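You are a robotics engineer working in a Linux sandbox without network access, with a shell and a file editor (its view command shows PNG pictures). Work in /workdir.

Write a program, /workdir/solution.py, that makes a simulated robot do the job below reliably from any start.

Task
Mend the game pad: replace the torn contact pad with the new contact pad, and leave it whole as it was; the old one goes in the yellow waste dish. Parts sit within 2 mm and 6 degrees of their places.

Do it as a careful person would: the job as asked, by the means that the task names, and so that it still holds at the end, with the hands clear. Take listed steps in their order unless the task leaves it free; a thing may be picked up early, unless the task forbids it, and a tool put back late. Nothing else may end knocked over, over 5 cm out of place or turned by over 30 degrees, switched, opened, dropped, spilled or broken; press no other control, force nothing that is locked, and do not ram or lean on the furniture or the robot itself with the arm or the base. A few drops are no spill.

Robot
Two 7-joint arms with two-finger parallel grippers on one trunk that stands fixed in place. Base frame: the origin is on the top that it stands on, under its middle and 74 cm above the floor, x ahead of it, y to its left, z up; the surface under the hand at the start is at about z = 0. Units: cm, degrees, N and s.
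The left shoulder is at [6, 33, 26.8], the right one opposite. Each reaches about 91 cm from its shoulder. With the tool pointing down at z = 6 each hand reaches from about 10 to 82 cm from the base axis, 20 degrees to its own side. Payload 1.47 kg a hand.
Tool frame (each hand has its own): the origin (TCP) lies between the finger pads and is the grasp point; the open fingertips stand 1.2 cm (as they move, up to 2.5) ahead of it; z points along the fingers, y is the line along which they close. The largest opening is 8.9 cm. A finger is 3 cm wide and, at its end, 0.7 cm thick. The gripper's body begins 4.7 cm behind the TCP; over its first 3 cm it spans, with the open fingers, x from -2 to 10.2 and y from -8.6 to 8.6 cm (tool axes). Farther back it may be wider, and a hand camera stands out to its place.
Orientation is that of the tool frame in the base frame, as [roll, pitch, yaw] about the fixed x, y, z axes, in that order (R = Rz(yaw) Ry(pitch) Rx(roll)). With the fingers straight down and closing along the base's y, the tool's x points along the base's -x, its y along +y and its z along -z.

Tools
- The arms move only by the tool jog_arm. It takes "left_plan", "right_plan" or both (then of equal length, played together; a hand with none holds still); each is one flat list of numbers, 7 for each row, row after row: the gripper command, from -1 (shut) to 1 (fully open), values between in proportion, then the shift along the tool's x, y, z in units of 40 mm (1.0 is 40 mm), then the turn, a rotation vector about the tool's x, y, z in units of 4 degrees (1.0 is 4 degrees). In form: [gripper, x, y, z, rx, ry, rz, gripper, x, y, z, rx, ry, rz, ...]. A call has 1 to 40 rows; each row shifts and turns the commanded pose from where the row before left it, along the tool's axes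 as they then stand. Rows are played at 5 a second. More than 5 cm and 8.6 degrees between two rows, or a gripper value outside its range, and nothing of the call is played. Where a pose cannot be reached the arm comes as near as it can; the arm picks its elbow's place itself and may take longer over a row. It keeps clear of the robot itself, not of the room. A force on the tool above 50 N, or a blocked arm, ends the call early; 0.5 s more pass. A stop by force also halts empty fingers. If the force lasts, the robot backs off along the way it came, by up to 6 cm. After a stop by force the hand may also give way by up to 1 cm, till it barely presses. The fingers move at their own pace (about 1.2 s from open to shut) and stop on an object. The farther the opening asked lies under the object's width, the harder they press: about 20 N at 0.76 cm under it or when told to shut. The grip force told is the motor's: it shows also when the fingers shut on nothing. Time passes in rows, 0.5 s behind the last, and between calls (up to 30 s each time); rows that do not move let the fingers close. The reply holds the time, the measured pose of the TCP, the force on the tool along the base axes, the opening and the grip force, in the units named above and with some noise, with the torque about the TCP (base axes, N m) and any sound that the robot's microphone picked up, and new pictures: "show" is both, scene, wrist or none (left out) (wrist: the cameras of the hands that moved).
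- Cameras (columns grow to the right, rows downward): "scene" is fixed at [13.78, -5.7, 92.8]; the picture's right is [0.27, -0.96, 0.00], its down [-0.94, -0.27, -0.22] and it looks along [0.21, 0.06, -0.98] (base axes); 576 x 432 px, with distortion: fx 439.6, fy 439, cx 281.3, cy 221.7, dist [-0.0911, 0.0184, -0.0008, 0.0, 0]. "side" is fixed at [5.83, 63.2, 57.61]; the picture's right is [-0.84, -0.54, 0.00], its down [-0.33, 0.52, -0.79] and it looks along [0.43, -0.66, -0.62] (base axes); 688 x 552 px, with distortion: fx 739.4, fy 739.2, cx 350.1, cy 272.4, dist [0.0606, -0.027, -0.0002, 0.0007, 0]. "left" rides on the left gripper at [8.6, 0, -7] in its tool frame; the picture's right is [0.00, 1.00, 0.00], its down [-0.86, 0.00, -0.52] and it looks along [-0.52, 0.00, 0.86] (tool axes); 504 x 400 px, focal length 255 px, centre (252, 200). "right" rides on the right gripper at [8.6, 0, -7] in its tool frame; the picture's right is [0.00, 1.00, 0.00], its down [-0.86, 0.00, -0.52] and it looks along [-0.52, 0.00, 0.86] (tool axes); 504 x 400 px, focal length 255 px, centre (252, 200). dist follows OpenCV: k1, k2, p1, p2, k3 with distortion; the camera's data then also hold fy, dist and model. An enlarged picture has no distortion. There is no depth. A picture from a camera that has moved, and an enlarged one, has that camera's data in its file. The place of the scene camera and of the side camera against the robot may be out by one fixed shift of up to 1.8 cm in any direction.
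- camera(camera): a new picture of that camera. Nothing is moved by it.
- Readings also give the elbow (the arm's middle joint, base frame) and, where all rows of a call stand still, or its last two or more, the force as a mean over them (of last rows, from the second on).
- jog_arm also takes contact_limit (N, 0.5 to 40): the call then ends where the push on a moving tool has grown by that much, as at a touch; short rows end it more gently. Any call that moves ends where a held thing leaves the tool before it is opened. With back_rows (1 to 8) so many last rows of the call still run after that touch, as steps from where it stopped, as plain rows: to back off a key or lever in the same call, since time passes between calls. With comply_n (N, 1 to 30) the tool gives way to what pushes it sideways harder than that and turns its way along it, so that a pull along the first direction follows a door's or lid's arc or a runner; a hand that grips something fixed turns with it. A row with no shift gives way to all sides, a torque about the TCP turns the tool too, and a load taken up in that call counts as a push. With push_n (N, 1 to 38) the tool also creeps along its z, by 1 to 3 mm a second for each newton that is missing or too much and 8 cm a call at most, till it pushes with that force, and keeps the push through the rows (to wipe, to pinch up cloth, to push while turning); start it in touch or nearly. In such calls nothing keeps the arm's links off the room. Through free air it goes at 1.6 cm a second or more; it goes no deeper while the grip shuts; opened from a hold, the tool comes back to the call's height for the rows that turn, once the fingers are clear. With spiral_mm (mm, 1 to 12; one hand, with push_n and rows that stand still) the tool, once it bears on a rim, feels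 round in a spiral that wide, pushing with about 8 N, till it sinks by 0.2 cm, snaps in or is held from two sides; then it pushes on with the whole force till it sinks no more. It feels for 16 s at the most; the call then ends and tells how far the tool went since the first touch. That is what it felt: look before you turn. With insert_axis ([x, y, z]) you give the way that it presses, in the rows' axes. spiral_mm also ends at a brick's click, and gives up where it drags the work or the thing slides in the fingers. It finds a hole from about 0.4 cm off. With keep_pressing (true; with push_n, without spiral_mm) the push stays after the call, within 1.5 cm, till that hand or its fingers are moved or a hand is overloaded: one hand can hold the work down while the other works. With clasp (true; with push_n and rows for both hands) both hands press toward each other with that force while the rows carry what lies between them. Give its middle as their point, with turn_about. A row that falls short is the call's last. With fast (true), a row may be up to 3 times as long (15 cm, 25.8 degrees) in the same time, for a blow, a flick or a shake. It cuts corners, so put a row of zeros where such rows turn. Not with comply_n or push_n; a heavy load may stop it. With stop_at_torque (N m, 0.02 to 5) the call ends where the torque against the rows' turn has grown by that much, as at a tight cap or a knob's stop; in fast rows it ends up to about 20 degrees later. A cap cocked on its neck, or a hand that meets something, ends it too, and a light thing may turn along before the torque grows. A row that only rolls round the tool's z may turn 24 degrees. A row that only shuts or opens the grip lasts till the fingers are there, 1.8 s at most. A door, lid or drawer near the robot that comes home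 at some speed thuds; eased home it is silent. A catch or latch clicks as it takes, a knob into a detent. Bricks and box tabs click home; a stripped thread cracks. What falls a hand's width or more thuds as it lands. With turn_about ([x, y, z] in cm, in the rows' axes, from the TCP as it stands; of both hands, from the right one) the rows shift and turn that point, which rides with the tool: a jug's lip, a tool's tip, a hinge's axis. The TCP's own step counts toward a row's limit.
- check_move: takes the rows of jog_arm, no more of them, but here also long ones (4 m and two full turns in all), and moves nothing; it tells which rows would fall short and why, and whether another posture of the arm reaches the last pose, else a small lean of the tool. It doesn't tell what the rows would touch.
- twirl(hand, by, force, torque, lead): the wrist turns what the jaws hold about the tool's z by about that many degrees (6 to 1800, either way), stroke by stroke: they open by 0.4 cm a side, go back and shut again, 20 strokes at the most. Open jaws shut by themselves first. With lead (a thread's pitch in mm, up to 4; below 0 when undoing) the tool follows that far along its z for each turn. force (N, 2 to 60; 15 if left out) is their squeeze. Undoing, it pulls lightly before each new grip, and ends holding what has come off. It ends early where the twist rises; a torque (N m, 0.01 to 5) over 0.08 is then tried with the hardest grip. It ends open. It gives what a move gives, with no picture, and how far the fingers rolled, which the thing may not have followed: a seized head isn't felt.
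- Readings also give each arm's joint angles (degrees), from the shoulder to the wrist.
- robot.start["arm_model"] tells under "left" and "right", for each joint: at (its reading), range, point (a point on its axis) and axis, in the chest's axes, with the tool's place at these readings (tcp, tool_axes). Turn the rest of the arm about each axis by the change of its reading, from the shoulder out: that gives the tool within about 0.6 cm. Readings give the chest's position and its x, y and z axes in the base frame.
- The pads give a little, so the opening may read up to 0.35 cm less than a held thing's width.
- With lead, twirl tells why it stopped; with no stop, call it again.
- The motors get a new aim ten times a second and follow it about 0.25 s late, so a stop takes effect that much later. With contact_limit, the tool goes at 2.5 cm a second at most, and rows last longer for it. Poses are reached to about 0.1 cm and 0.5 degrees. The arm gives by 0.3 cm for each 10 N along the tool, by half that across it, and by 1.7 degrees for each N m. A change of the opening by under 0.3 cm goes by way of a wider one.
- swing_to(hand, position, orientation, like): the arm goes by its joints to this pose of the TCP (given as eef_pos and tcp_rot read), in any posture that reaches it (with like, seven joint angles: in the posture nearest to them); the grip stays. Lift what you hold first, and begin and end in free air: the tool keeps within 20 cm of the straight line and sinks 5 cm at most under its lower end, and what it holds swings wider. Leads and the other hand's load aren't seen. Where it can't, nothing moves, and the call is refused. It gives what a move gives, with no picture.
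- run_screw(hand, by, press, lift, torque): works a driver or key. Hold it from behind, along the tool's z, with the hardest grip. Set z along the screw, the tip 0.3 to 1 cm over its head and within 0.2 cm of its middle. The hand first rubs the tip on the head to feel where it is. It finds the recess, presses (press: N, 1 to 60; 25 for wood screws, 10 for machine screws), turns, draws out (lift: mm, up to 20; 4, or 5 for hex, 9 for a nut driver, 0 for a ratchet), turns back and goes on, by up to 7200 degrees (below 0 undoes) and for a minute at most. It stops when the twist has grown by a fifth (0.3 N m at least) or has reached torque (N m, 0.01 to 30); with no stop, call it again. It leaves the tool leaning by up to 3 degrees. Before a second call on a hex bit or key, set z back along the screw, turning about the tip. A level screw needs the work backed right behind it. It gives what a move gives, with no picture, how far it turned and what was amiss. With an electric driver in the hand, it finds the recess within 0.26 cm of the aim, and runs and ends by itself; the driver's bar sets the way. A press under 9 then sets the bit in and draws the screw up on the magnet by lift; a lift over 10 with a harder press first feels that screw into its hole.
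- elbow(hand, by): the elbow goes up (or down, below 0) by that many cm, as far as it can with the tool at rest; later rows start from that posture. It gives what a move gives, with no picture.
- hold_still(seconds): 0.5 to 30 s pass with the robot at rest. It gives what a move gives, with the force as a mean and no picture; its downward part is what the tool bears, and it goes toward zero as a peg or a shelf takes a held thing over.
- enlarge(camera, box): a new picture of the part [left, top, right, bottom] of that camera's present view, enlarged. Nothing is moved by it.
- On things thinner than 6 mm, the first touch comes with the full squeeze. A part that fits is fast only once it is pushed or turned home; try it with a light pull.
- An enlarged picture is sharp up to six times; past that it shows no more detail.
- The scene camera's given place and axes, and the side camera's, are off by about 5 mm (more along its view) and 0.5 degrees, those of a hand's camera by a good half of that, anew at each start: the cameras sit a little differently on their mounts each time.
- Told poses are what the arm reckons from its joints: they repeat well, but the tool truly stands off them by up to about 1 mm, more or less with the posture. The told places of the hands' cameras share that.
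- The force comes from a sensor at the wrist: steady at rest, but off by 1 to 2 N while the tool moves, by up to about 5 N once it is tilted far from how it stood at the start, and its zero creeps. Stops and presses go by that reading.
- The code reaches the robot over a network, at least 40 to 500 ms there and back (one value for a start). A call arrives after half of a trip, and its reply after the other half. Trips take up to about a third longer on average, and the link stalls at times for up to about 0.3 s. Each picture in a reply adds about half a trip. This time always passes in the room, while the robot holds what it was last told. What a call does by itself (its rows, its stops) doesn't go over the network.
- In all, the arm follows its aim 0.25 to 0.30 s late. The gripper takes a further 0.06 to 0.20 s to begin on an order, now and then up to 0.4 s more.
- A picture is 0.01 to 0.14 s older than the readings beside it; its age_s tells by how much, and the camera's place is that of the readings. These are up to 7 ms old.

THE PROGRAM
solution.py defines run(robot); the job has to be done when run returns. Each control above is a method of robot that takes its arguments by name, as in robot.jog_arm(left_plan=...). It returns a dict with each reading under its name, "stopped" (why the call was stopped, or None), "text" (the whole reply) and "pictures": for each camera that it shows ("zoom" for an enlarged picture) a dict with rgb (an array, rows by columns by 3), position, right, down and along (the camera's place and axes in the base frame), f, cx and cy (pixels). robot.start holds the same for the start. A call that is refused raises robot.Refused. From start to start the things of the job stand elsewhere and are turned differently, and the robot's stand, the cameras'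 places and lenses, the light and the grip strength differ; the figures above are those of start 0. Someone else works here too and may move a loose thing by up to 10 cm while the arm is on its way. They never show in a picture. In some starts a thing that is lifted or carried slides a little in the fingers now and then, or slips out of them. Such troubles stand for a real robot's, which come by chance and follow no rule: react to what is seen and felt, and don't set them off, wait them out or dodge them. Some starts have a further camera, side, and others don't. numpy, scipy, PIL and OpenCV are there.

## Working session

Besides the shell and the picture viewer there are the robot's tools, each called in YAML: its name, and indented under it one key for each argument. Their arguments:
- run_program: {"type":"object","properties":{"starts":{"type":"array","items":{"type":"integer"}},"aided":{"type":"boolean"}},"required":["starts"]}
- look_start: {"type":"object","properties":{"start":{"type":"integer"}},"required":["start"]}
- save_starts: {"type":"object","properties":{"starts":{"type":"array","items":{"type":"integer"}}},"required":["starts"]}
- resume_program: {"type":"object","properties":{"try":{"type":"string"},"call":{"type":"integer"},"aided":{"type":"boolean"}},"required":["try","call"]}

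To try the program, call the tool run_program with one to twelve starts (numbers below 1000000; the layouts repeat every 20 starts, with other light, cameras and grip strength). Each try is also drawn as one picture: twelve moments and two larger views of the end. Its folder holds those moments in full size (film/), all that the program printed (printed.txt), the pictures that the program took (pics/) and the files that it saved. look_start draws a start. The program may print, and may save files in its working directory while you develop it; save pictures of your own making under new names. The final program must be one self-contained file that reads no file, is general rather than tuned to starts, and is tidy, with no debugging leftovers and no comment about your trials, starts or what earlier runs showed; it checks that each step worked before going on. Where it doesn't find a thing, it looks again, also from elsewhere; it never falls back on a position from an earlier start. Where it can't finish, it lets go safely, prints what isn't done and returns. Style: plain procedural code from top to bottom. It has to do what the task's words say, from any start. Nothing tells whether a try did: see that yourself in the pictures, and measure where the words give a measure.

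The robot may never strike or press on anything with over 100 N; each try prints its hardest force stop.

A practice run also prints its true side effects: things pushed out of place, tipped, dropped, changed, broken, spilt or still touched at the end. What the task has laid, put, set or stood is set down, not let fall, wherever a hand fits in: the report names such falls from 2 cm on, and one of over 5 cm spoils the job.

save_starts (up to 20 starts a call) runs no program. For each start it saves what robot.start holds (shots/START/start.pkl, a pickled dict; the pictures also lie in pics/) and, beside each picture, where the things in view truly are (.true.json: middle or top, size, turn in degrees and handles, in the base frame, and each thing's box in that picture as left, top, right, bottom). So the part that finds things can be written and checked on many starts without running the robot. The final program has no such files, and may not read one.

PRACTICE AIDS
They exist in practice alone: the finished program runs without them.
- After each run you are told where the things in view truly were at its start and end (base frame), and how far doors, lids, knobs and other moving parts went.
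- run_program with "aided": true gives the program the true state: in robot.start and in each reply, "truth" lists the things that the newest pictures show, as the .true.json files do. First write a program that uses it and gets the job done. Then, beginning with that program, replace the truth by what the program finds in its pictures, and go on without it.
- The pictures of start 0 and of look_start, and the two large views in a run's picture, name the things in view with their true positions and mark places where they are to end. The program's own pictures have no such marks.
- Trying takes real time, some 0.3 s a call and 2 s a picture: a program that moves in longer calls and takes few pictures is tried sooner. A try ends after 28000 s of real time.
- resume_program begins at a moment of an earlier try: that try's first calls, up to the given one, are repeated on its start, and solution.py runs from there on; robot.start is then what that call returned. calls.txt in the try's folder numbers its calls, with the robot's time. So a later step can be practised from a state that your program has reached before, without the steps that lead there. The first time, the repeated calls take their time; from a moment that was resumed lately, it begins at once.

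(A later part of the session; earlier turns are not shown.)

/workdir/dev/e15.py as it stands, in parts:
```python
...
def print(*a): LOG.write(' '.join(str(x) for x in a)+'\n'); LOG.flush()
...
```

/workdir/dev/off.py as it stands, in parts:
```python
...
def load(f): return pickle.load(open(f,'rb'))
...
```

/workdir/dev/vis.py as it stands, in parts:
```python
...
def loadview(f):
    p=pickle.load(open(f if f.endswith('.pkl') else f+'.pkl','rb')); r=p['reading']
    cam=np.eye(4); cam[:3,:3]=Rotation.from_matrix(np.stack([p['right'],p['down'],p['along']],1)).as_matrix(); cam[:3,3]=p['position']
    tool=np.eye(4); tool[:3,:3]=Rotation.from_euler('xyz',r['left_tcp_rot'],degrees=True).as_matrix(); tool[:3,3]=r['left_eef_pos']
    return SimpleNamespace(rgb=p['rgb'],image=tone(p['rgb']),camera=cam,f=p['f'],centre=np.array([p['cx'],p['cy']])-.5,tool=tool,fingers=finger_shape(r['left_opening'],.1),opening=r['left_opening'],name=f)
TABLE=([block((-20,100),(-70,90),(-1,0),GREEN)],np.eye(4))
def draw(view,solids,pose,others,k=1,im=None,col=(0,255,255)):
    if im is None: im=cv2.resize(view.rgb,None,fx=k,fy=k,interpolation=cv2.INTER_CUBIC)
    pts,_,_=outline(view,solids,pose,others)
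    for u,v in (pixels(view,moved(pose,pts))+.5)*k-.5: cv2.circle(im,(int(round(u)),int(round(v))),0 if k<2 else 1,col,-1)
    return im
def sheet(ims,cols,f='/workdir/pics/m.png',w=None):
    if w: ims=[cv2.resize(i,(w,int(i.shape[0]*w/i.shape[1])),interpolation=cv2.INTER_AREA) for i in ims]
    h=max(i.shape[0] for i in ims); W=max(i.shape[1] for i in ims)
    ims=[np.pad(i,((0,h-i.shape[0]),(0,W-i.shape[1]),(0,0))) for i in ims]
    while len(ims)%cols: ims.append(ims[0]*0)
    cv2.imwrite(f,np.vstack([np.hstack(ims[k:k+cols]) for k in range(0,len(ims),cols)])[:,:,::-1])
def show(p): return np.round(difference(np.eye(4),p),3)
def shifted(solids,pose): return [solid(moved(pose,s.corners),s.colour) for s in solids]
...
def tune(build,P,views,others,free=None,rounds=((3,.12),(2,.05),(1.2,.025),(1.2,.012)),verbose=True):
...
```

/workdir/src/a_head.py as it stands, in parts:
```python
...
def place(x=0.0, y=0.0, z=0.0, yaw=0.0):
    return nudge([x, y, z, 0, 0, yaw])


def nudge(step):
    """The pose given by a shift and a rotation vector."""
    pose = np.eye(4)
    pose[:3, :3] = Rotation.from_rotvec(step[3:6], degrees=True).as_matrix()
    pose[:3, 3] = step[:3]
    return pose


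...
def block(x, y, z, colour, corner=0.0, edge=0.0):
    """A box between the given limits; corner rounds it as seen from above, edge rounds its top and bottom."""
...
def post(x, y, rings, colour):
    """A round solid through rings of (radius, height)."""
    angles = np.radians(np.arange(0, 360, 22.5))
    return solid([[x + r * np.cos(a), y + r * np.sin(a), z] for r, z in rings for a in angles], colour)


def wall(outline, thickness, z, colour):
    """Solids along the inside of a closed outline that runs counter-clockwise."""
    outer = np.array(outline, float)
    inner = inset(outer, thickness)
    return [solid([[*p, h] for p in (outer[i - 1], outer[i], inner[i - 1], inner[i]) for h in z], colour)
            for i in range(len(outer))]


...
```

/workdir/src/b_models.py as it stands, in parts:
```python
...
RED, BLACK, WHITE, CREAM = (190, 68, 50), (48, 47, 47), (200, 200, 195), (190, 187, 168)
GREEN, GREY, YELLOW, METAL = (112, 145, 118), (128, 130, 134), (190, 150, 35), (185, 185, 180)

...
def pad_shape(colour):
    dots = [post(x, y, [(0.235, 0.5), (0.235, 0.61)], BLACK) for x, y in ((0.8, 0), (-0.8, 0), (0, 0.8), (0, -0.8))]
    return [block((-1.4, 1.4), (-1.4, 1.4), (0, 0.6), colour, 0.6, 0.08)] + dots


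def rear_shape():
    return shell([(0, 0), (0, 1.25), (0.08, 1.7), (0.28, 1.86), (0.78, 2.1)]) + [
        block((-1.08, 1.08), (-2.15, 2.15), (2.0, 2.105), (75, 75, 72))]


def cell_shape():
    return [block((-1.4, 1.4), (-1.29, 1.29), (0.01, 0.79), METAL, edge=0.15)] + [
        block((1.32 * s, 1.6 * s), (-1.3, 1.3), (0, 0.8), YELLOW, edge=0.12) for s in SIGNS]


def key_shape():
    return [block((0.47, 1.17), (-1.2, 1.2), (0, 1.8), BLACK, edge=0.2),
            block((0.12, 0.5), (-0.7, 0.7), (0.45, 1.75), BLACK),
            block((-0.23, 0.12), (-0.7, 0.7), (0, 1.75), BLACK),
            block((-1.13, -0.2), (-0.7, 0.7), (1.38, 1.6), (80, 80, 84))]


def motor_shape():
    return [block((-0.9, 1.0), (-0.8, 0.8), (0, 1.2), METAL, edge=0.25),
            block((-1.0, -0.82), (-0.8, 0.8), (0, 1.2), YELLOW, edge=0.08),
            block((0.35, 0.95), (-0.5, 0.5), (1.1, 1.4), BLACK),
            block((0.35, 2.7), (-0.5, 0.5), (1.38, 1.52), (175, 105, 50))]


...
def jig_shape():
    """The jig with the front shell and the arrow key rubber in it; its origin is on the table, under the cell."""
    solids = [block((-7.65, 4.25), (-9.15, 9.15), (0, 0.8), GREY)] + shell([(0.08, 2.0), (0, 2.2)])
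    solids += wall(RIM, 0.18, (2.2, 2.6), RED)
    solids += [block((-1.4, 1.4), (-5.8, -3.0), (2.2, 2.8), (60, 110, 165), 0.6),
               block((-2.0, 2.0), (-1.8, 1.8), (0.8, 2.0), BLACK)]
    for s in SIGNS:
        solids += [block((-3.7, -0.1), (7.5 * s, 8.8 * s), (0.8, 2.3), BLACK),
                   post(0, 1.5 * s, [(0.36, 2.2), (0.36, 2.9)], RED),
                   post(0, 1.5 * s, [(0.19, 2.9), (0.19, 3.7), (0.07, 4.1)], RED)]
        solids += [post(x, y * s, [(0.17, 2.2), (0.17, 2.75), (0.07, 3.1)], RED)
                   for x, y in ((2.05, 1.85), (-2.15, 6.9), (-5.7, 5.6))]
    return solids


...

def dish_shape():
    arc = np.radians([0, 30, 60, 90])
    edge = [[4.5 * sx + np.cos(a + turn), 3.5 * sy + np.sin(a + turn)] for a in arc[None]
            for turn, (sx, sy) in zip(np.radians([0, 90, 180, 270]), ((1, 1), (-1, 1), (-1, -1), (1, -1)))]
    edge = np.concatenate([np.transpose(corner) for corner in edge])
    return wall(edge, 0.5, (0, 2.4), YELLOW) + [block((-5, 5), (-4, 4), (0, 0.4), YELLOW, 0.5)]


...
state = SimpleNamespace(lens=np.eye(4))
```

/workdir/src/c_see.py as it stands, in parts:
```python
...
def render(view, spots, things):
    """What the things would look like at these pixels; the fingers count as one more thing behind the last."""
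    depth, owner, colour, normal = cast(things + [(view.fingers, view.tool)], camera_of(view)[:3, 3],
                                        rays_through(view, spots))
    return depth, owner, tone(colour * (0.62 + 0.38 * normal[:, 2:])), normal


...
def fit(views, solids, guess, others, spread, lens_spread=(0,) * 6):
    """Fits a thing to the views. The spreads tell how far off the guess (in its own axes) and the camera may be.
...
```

View /workdir/pics/m.png

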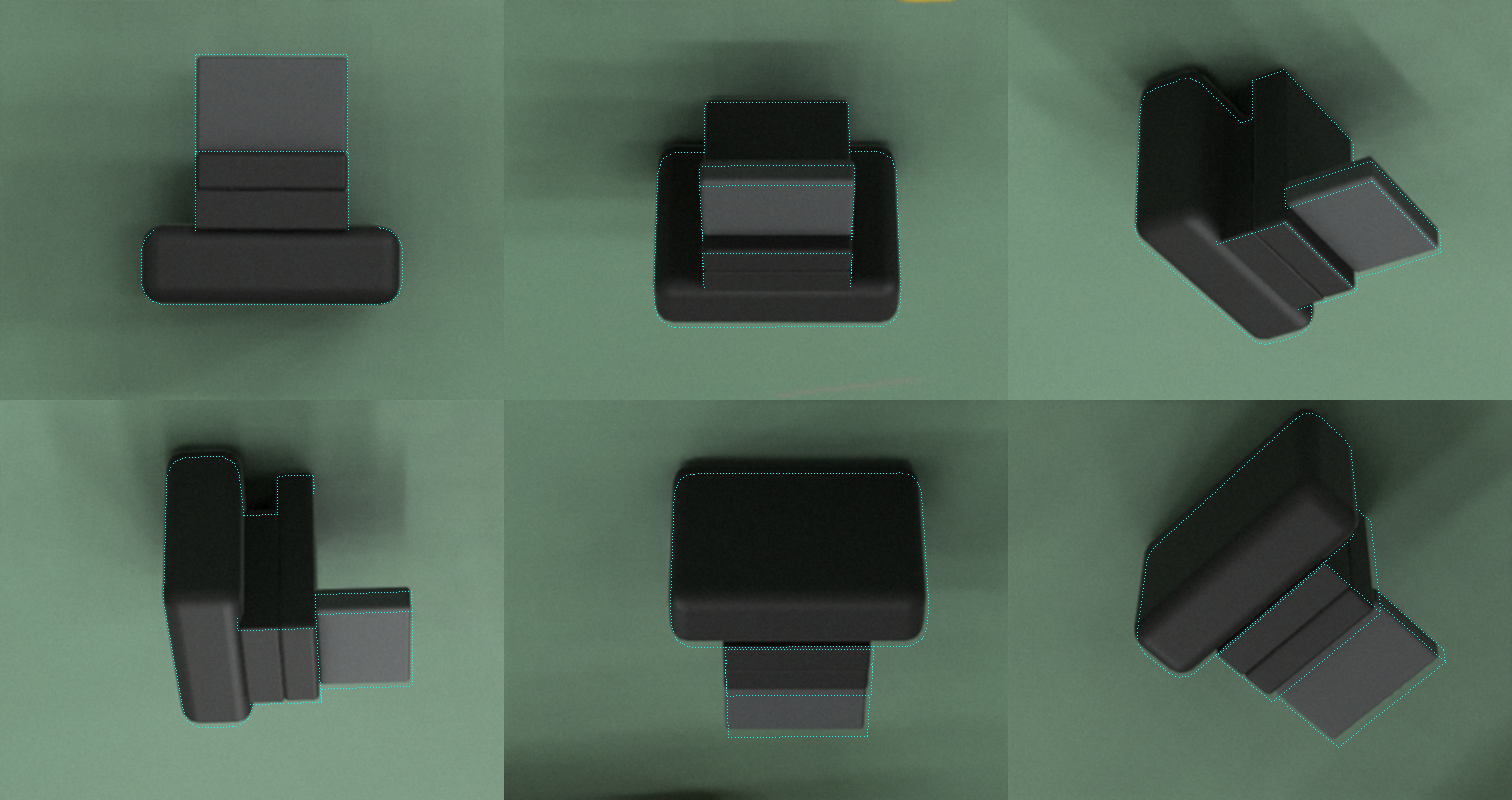

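```bash
cd /workdir; cat > /tmp/t5.py <<'EOF'
exec(open('/workdir/dev/vis.py').read())
R='/workdir/runs/016_start3/'
state.lens=nudge([-0.271,0.109,0.528,-0.091,-0.002,-0.121])
def key(P): return [block((P['c0'],P['c1']),(-P['cy'],P['cy']),(0,P['ch']),BLACK,edge=P['e']),
  block((P['m'],.5),(-P['y'],P['y']),(P['mz'],P['h']),BLACK), block((P['f'],P['m']),(-P['y'],P['y']),(0,P['h']),BLACK),
  block((P['t'],-.2),(-P['y'],P['y']),(P['t0'],P['t1']),(80,80,84))],place(41.975,-10.07,0,.3)
def motor(P): return [block((P['a0'],P['a1']),(-P['y'],P['y']),(0,P['h']),METAL,edge=P['e']),
  block((P['y0'],P['y1']),(-P['yy'],P['yy']),(0,P['yh']),YELLOW,edge=.08),
  block((P['b0'],P['b1']),(-P['by'],P['by']),(1.1,P['t0']+.02),BLACK),
  block((P['ta'],P['tb']),(-P['ty'],P['ty']),(P['t0'],P['t1']),(175,105,50))],place(P['px'],P['py'],0,P['rz'])
def cell(P): return [block((-1.4,1.4),(-P['y'],P['y']),(0.01,P['h']),METAL,edge=P['e'])]+[block((P['a']*s,P['b']*s),(-P['yy'],P['yy']),(0,P['yh']),YELLOW,edge=P['ye']) for s in SIGNS],place(P['px'],P['py'],0,P['rz'])
ims=[]
for n,b,P in (('key',key,dict(c0=.47,c1=1.17,cy=1.2,ch=1.8,e=.2,m=.12,y=.7,mz=.45,h=1.75,f=-.23,t=-1.13,t0=1.38,t1=1.6)),
   ('motor',motor,dict(px=44,py=-10,rz=0,a0=-.9,a1=1,y=.8,h=1.2,e=.25,y0=-1,y1=-.82,yy=.8,yh=1.2,b0=.35,b1=.95,by=.5,ta=.35,tb=2.7,ty=.5,t0=1.38,t1=1.52)),
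   ('cell',cell,dict(px=44,py=-10,rz=0,y=1.29,h=.79,e=.15,a=1.32,b=1.6,yy=1.3,yh=.8,ye=.12))):
    V=[loadview(R+n+'_%d'%i) for i in range(6)]
    P=tune(b,P,V,[TABLE],rounds=((5,.06),(3,.03),(2,.015)))
    S,p=b(P)
    if n!='key': ims+=[draw(v,S,p,[TABLE]) for v in V]
sheet(ims,4)
EOF
time python /tmp/t5.py
```

```text
5 0.536 {'c0': 0.41, 'c1': 1.17, 'cy': 1.2, 'ch': 1.68, 'e': 0.08, 'm': 0.54, 'y': 0.7, 'mz': 0.51, 'h': 1.69, 'f': -0.23, 't': -1.13, 't0': 1.32, 't1': 1.54}
3 0.51 {'c0': 0.44, 'c1': 1.17, 'cy': 1.17, 'ch': 1.68, 'e': 0.08, 'm': 0.54, 'y': 0.7, 'mz': 0.54, 'h': 1.69, 'f': -0.23, 't': -1.1, 't0': 1.32, 't1': 1.54}
2 0.476 {'c0': 0.47, 'c1': 1.17, 'cy': 1.17, 'ch': 1.68, 'e': 0.08, 'm': 0.56, 'y': 0.7, 'mz': 0.56, 'h': 1.69, 'f': -0.23, 't': -1.11, 't0': 1.32, 't1': 1.53}
5 0.466 {'px': 44.06, 'py': -9.88, 'rz': -0.18, 'a0': -0.84, 'a1': 0.52, 'y': 0.74, 'h': 1.14, 'e': 0.25, 'y0': -1.06, 'y1': -0.82, 'yy': 0.8, 'yh': 1.14, 'b0': 0.41, 'b1': 1.01, 'by': 0.5, 'ta': 0.35, 'tb': 2.64, 'ty': 0.5, 't0': 1.32, 't1': 1.46}
3 0.468 {'px': 44.09, 'py': -9.91, 'rz': 0.09, 'a0': -0.9, 'a1': 0.49, 'y': 0.77, 'h': 1.14, 'e': 0.25, 'y0': -1.03, 'y1': -0.82, 'yy': 0.77, 'yh': 1.14, 'b0': 0.41, 'b1': 0.95, 'by': 0.5, 'ta': 0.35, 'tb': 2.64, 'ty': 0.5, 't0': 1.32, 't1': 1.46}
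2 0.459 {'px': 44.09, 'py': -9.91, 'rz': 0.22, 'a0': -0.9, 'a1': 0.5, 'y': 0.79, 'h': 1.14, 'e': 0.25, 'y0': -1.03, 'y1': -0.83, 'yy': 0.79, 'yh': 1.14, 'b0': 0.38, 'b1': 0.93, 'by': 0.48, 'ta': 0.33, 'tb': 2.64, 'ty': 0.5, 't0': 1.3, 't1': 1.45}
5 0.376 {'px': 44, 'py': -10, 'rz': 0.36, 'y': 1.29, 'h': 0.79, 'e': 0.15, 'a': 1.32, 'b': 1.66, 'yy': 1.3, 'yh': 0.8, 'ye': 0.12}
3 0.368 {'px': 44.03, 'py': -9.97, 'rz': 0.36, 'y': 1.29, 'h': 0.79, 'e': 0.18, 'a': 1.32, 'b': 1.6, 'yy': 1.3, 'yh': 0.77, 'ye': 0.06}
2 0.33 {'px': 44.03, 'py': -9.99, 'rz': 0.36, 'y': 1.29, 'h': 0.79, 'e': 0.18, 'a': 1.32, 'b': 1.6, 'yy': 1.3, 'yh': 0.76, 'ye': 0.07}
real	0m11.133s
user	0m14.481s
sys	0m1.279s
```

View /workdir/pics/m.png

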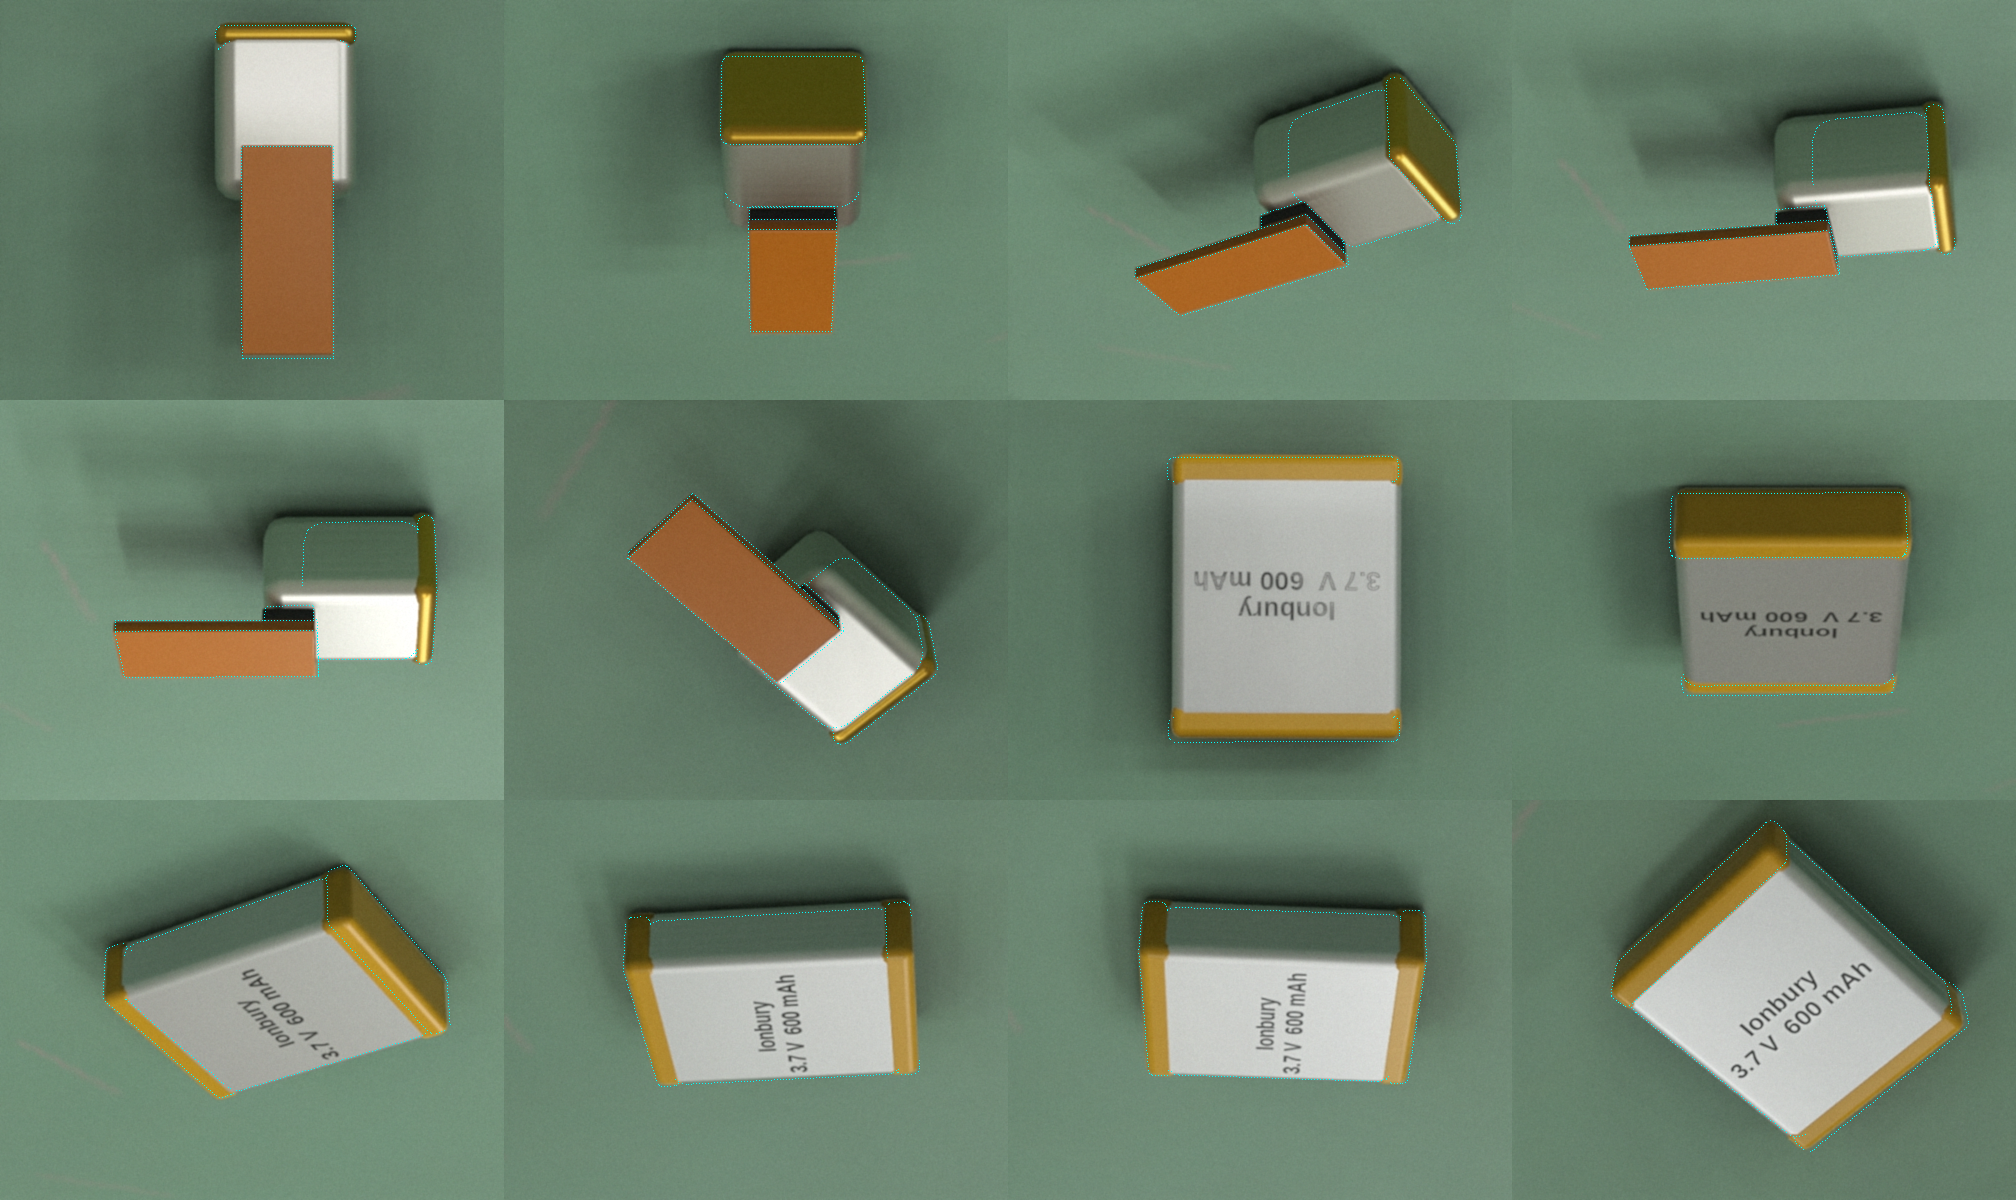

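```bash
cd /workdir; python - <<'EOF'
f='/workdir/src/b_models.py'; s=open(f).read()
s=s.replace("""[block((0.47, 1.17), (-1.2, 1.2), (0, 1.8), BLACK, edge=0.2),
            block((0.12, 0.5), (-0.7, 0.7), (0.45, 1.75), BLACK),
            block((-0.23, 0.12), (-0.7, 0.7), (0, 1.75), BLACK),
            block((-1.13, -0.2), (-0.7, 0.7), (1.38, 1.6), (80, 80, 84))]""","""[block((0.47, 1.17), (-1.19, 1.19), (0, 1.75), BLACK, edge=0.15),
            block((0.1, 0.55), (-0.7, 0.7), (0.5, 1.74), BLACK),
            block((-0.23, 0.12), (-0.7, 0.7), (0, 1.74), BLACK),
            block((-1.12, -0.2), (-0.7, 0.7), (1.37, 1.58), (80, 80, 84))]""")
s=s.replace("""block((-0.9, 1.0), (-0.8, 0.8), (0, 1.2), METAL, edge=0.25),
            block((-1.0, -0.82), (-0.8, 0.8), (0, 1.2), YELLOW, edge=0.08),
            block((0.35, 0.95), (-0.5, 0.5), (1.1, 1.4), BLACK),
            block((0.35, 2.7), (-0.5, 0.5), (1.38, 1.52), (175, 105, 50))]""","""block((-0.95, 1.0), (-0.79, 0.79), (0, 1.19), METAL, edge=0.25),
            block((-1.0, -0.8), (-0.8, 0.8), (0, 1.2), YELLOW, edge=0.08),
            block((0.41, 0.98), (-0.49, 0.49), (1.1, 1.37), BLACK),
            block((0.38, 2.68), (-0.5, 0.5), (1.35, 1.5), COPPER)]""")
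s=s.replace("GREEN, GREY, YELLOW, METAL = (112, 145, 118), (128, 130, 134), (190, 150, 35), (185, 185, 180)","GREEN, GREY, YELLOW, METAL = (108, 140, 115), (128, 130, 134), (190, 145, 35), (185, 185, 180)\nBLUE, KHAKI, COPPER = (60, 115, 175), (168, 152, 70), (175, 105, 50)")
s=s.replace("(0, 0.8), YELLOW, edge=0.12)","(0, 0.8), YELLOW, edge=0.09)")
open(f,'w').write(s)
f='/workdir/src/c_see.py'; s=open(f).read()
s=s.replace("(0.62 + 0.38 * normal[:, 2:])","(0.52 + 0.48 * normal[:, 2:])")
open(f,'w').write(s)
EOF
cat > /tmp/t4.py <<'EOF'
exec(open('/workdir/dev/vis.py').read())
R='/workdir/runs/016_start3/'
state.lens=nudge([-0.271,0.109,0.528,-0.091,-0.002,-0.121])
ims=[]
for n in ('frame','board'):
    V=[loadview(R+n+'_%d'%i) for i in range(6)]
    S=globals()[n+'_shape']()
    p,s=fit(V,S,place(44,-10),[TABLE],(.2,.2,.05,0,0,2)); print(show(p),s)
    ims+=[draw(v,S,p,[TABLE]) for v in V]
sheet(ims,4)
EOF
python /tmp/t4.py
```

```text
[44.016 -9.963 -0.097  0.     0.    -0.046] 0.5850582147477361
[ 4.4051e+01 -9.8930e+00 -9.4000e-02  0.0000e+00  0.0000e+00  3.1000e-02] 0.8841767640769779
```

View /workdir/pics/m.png

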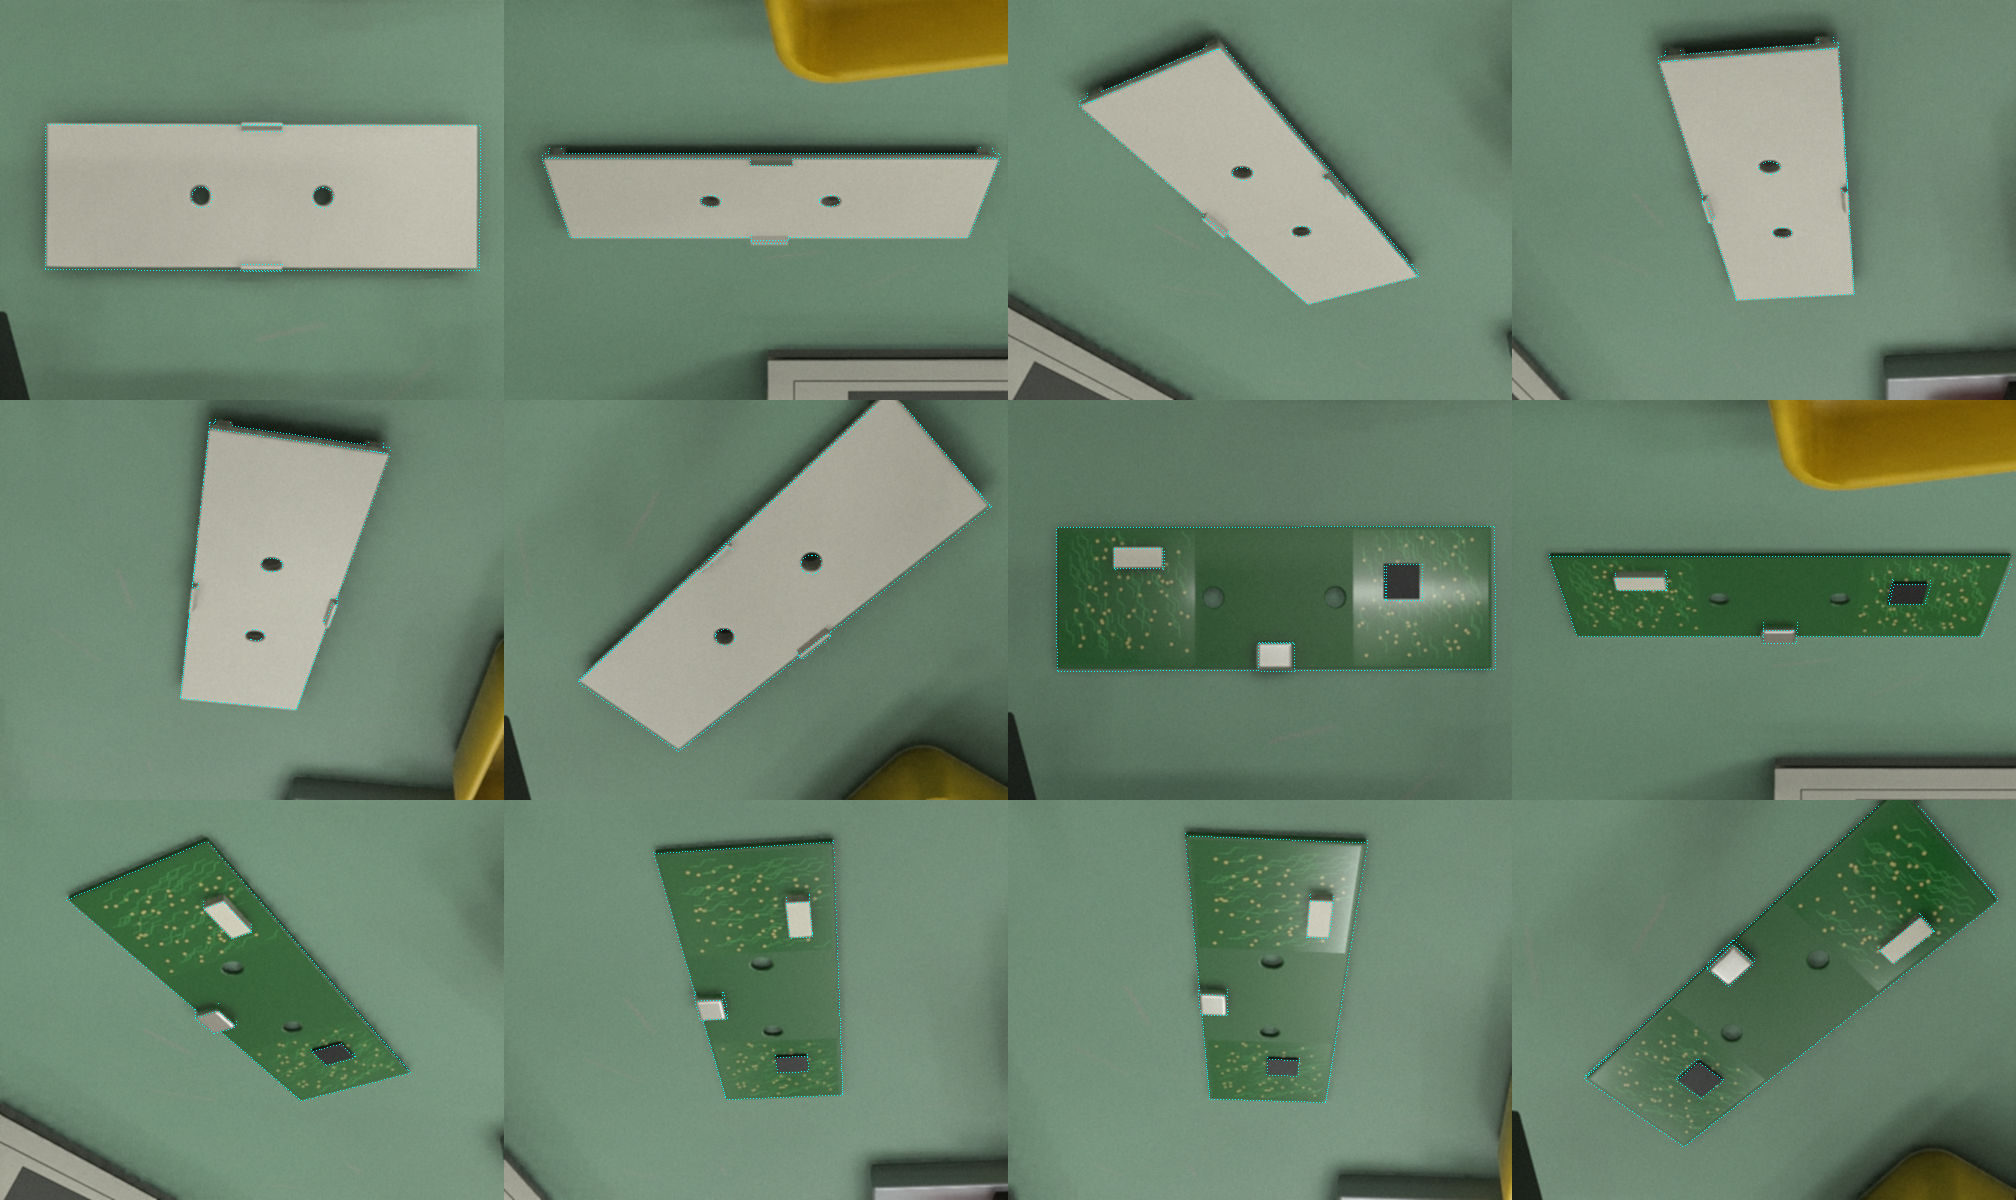

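```bash
cd /workdir; cat > /tmp/t5.py <<'EOF'
exec(open('/workdir/dev/vis.py').read())
R='/workdir/runs/016_start3/'
state.lens=nudge([-0.271,0.109,0.528,-0.091,-0.002,-0.121])
def frame(P):
    solids = [block((-P['x'],P['x']), (-P['y'],P['y']), (P['z0'], P['z1']), CREAM)]
    for s in SIGNS:
        solids += [block((P['t0'] * s, P['t1'] * s), (-P['ty'], P['ty']), (0.4, P['th']), CREAM),
                   post(0, 1.5 * s, [(P['h'], 0), (P['h'], P['z1']+.005)], (60, 65, 55))]
        solids += [block((P['l0'] * t, P['l1'] * t), (P['m0'] * s, P['m1'] * s), (0, 0.4), CREAM) for t in SIGNS]
    return solids,place(P['px'],P['py'],-.09,P['rz'])
def pad(P):
    d=P['d']
    return [block((-P['w'],P['w']),(-P['w'],P['w']),(0,P['h']),WHITE,P['c'],P['e'])]+[post(x,y,[(P['r_'],.4),(P['r_'],P['h']+.01)],BLACK) for x,y in ((d,0),(-d,0),(0,d),(0,-d))],place(P['px'],P['py'],0,P['rz'])
def dish(P):
    arc=np.radians(np.arange(0,91,30))
    e=np.array([[ (P['x']-P['c'])*sx+P['c']*np.cos(a+t),(P['y']-P['c'])*sy+P['c']*np.sin(a+t)] for t,(sx,sy) in zip(np.radians([0,90,180,270]),((1,1),(-1,1),(-1,-1),(1,-1))) for a in arc])
    return wall(e,P['t'],(0,P['h']),YELLOW)+[block((-5,5),(-4,4),(0,.4),YELLOW,.5)],place(P['px'],P['py'],0,P['rz'])
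ims=[]
for n,m,b,P in (('frame',6,frame,dict(px=44.016,py=-9.96,rz=0,x=1.8,y=5.4,z0=.34,z1=.5,t0=1.66,t1=1.8,ty=.5,th=.68,h=.26,l0=1.4,l1=1.7,m0=5,m1=5.3)),
   ('new',3,pad,dict(px=16.3,py=-5.3,rz=-12,w=1.4,h=.6,c=.6,e=.08,r_=.235,d=.8)),
   ('dish',3,dish,dict(px=31.4,py=-6.4,rz=-170,x=5.5,y=4.5,c=1,t=.4,h=2.4))):
    V=[loadview(R+n+'_%d'%i) for i in range(m)]
    P=tune(b,P,V,[TABLE],rounds=((4,.06),(2,.03),(1.2,.015)))
    S,p=b(P)
    if n!='frame': ims+=[draw(v,S,p,[TABLE]) for v in V]
sheet(ims,3)
EOF
time python /tmp/t5.py
```

```text
4 0.591 {'px': 44.02, 'py': -9.96, 'rz': -0.18, 'x': 1.8, 'y': 5.4, 'z0': 0.52, 'z1': 0.5, 't0': 1.66, 't1': 1.74, 'ty': 0.08, 'th': 0.38, 'h': 0.38, 'l0': 0.86, 'l1': 1.64, 'm0': 5, 'm1': 5.3}
2 0.531 {'px': 44.02, 'py': -9.99, 'rz': -0.09, 'x': 1.8, 'y': 5.37, 'z0': 0.52, 'z1': 0.5, 't0': 1.66, 't1': 1.74, 'ty': 0.08, 'th': 0.41, 'h': 0.38, 'l0': 0.83, 'l1': 1.67, 'm0': 5, 'm1': 5.27}
1.2 0.473 {'px': 44.02, 'py': -9.99, 'rz': -0.09, 'x': 1.8, 'y': 5.37, 'z0': 0.49, 'z1': 0.47, 't0': 1.72, 't1': 1.74, 'ty': 0.08, 'th': 0.41, 'h': 0.38, 'l0': 0.83, 'l1': 1.67, 'm0': 5, 'm1': 5.27}
4 0.52 {'px': 16.36, 'py': -5.24, 'rz': -12.54, 'w': 1.4, 'h': 0.6, 'c': 0.6, 'e': 0.08, 'r_': 0.23, 'd': 0.8}
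2 0.502 {'px': 16.36, 'py': -5.27, 'rz': -12.27, 'w': 1.4, 'h': 0.6, 'c': 0.51, 'e': 0.08, 'r_': 0.23, 'd': 0.8}
1.2 0.455 {'px': 16.34, 'py': -5.27, 'rz': -12.22, 'w': 1.4, 'h': 0.6, 'c': 0.51, 'e': 0.1, 'r_': 0.23, 'd': 0.8}
4 0.399 {'px': 31.46, 'py': -6.4, 'rz': -170.54, 'x': 5.44, 'y': 4.44, 'c': 0.88, 't': 0.52, 'h': 2.34}
2 0.293 {'px': 31.46, 'py': -6.4, 'rz': -170.45, 'x': 5.44, 'y': 4.44, 'c': 0.88, 't': 0.49, 'h': 2.37}
1.2 0.21 {'px': 31.46, 'py': -6.37, 'rz': -170.36, 'x': 5.43, 'y': 4.44, 'c': 0.88, 't': 0.49, 'h': 2.37}
real	0m5.835s
user	0m5.968s
sys	0m0.064s
```

View /workdir/pics/m.png

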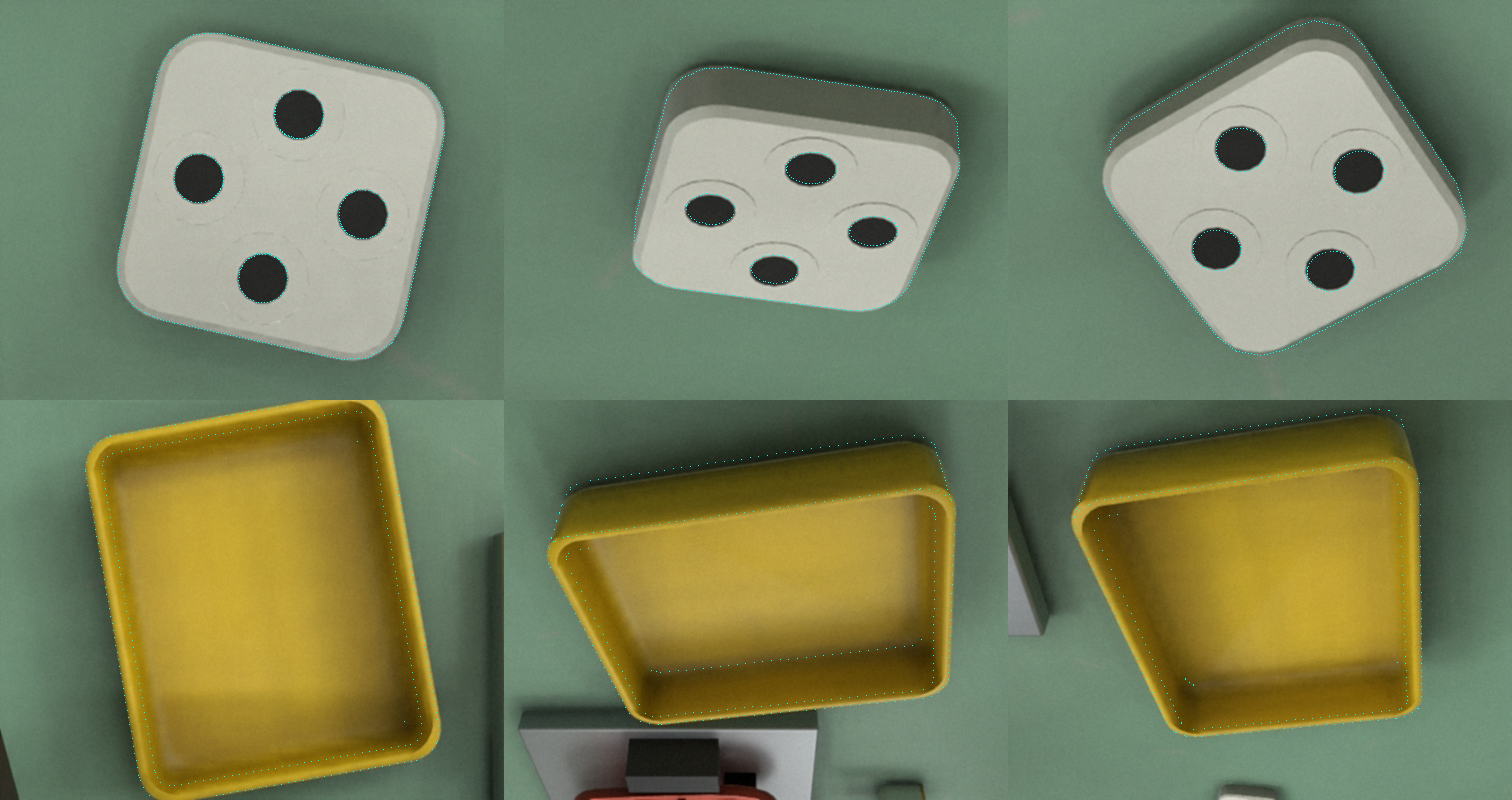

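```bash
cd /workdir; python - <<'EOF'
f='/workdir/src/b_models.py'; s=open(f).read()
s=s.replace("(0, 0.6), colour, 0.6, 0.08)","(0, 0.6), colour, 0.52, 0.1)")
i=s.index("def dish_shape"); j=s.index("def tip")
s=s[:i]+'''def dish_shape():
    turns = np.radians(np.add.outer([0, 90, 180, 270], [0, 30, 60, 90]).ravel())
    rim = np.repeat([(1, 1), (-1, 1), (-1, -1), (1, -1)], 4, 0) * [4.6, 3.6] + 0.86 * np.c_[np.cos(turns), np.sin(turns)]
    return wall(rim, 0.36, (0.1, 2.38), YELLOW) + [block((-5.2, 5.2), (-4.2, 4.2), (0, 0.4), YELLOW, 0.7)]


'''+s[j:]
s=s.replace("(2.2, 2.8), (60, 110, 165), 0.6)","(2.2, 2.8), BLUE, 0.52)")
open(f,'w').write(s)
EOF
cat > /tmp/t6.py <<'EOF'
exec(open('/workdir/dev/vis.py').read())
closed=jig_shape()+shifted(rear_shape(),place(0,0,2.6))+shifted(key_shape(),place(2.1,3.8,2.2))+shifted(key_shape(),place(2.1,-3.8,2.2))
CAL={}
for k in range(12):
    R='/workdir/runs/013_start%d/'%k
    T=json.load(open('/workdir/shots/%d/pics/000_scene.true.json'%k)) if False else None
    txt=open(R+'printed.txt').read()
    import re
    O=[float(x) for x in re.search(r'^\[\s*([\d.]+)\s+([\d.]+)\s*\]',txt,re.M).groups()]
    V=[loadview(R+'cal%d'%i) for i in (0,90,180)]
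    state.lens=np.eye(4); t=time.time()
    p=place(O[0]+.3,O[1]-.3,0,1)
    p,s=fit(V,closed,p,[TABLE],(.4,.4,0,0,0,1.5),(.3,.3,.5,.3,.3,.3))
    a=show(state.lens)
    p,s=fit(V,closed,p,[TABLE],(.1,.1,0,0,0,1),(.1,.1,.1,.3,.3,.3))
    print(k,O,np.round(show(p)-[*O,0,0,0,0],3)[[0,1,5]],round(s,2),a,show(state.lens),round(time.time()-t,1))
    CAL[k]=(O,p,state.lens)
pickle.dump(CAL,open('/tmp/cal.pkl','wb'))
sheet([draw(v,closed,p,[TABLE]) for v in V],3)
EOF
python /tmp/t6.py
```

```text
0 [37.0, 6.0] [-0.032  0.014  0.046] 0.56 [ 0.146  0.153  0.192  0.025  0.044 -0.04 ] [ 0.148  0.161  0.192  0.047  0.037 -0.045] 0.4
1 [27.0, 6.0] [-0.013  0.001 -0.186] 0.53 [ 0.214 -0.044 -0.491 -0.036  0.052 -0.063] [ 0.215 -0.052 -0.497 -0.057  0.051 -0.064] 0.4
2 [27.0, 6.0] [0.039 0.003 0.05 ] 0.48 [ 0.145  0.189  0.376  0.016  0.077 -0.021] [ 0.156  0.197  0.38   0.041  0.057 -0.05 ] 0.4
3 [37.0, 11.0] [-0.01   0.054  0.066] 0.5 [-0.161  0.134  0.495  0.054 -0.261 -0.16 ] [-0.148  0.149  0.491  0.099 -0.299 -0.211] 0.4
4 [27.0, 11.0] [-0.013 -0.022  0.218] 0.49 [-0.091  0.201 -0.054  0.047 -0.046 -0.038] [-0.089  0.22  -0.056  0.098 -0.051 -0.042] 0.4
5 [27.0, 11.0] [0.048 0.    0.248] 0.54 [-0.061 -0.339 -0.066  0.173 -0.076 -0.063] [-0.061 -0.333 -0.073  0.187 -0.08  -0.065] 0.4
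6 [37.0, 6.0] [-0.078  0.047  0.3  ] 0.51 [-0.068 -0.213  0.311  0.037 -0.107 -0.076] [-0.057 -0.221  0.311  0.012 -0.137 -0.113] 0.4
7 [32.0, 1.0] [-0.061  0.088  0.43 ] 0.48 [ 0.001  0.018  0.185 -0.068 -0.129 -0.094] [ 0.014  0.006  0.172 -0.097 -0.135 -0.115] 0.4
8 [32.0, 11.0] [-0.118  0.011 -0.22 ] 0.48 [-0.144 -0.358 -0.016  0.135  0.065  0.022] [-0.157 -0.356 -0.019  0.139  0.099  0.065] 0.4
9 [32.0, 6.0] [-0.001 -0.008 -0.179] 0.57 [ 0.133 -0.017 -0.317 -0.032 -0.089 -0.132] [ 0.136 -0.028 -0.323 -0.064 -0.083 -0.134] 0.4
10 [27.0, 6.0] [-0.051 -0.008  0.051] 0.49 [ 0.067  0.14  -0.423 -0.075 -0.084 -0.105] [ 0.081  0.135 -0.431 -0.092 -0.113 -0.149] 0.4
11 [27.0, 6.0] [0.003 0.076 0.278] 0.48 [-0.028  0.343 -0.115 -0.294 -0.075 -0.066] [-0.028  0.323 -0.111 -0.352 -0.066 -0.055] 0.4
```

View /workdir/pics/m.png

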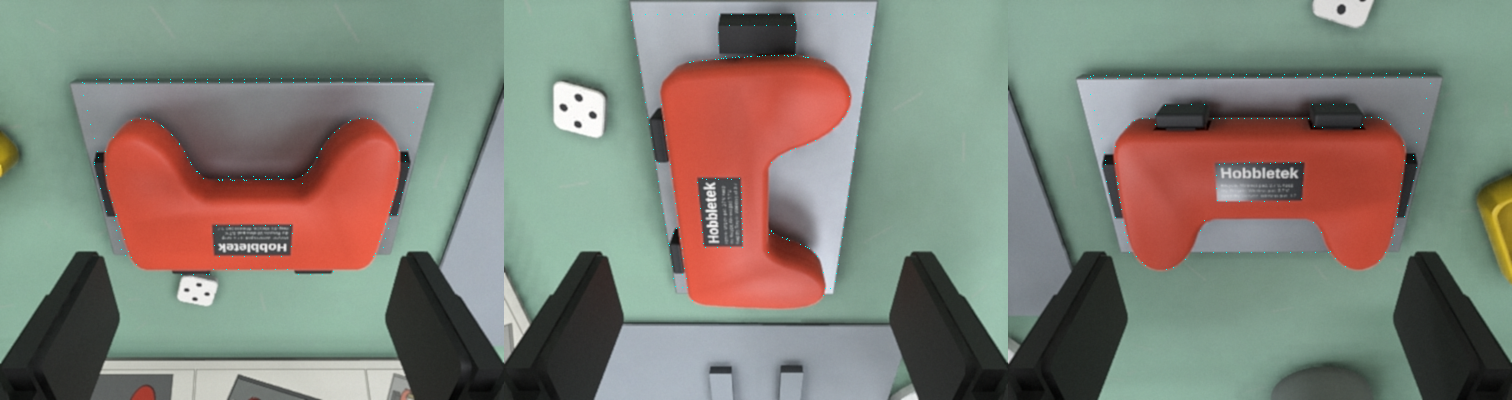

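```bash
cd /workdir; cat > /tmp/t7.py <<'EOF'
exec(open('/workdir/dev/vis.py').read())
CAL=pickle.load(open('/tmp/cal.pkl','rb'))
k=10; O,p,state.lens=CAL[k]; R='/workdir/runs/013_start%d/'%k
ims=[]
for f in [R+'cal0',R+'survey']+[sorted(glob.glob(R+n+'*.pkl'))[0] for n in ('rear_g','keyL_g','motL_a','board_h')]:
    v=loadview(f); h,w=v.image.shape[:2]
    s=np.stack(np.meshgrid(np.arange(w),np.arange(h)),-1).reshape(-1,2).astype(float)
    m=(render(v,s,[])[1]==0).reshape(h,w).astype(np.uint8)
    im=(255*(v.rgb/255.)**.6).astype(np.uint8); im[(m-cv2.erode(m,np.ones((3,3))))>0]=(0,255,255); ims.append(im)
sheet(ims,3)
st=pickle.load(open('/workdir/shots/0/start.pkl','rb'))
for j in st['arm_model']['left']['joints'] if 'joints' in st['arm_model']['left'] else st['arm_model']['left']: print(j)
for x in json.load(open(glob.glob('/workdir/shots/0/pics/*scene.true.json')[0])): print(x)
EOF
python /tmp/t7.py | cut -c1-260
```

```text
at
range
point
axis
slides
tcp
tool_axes
time_s
things
```

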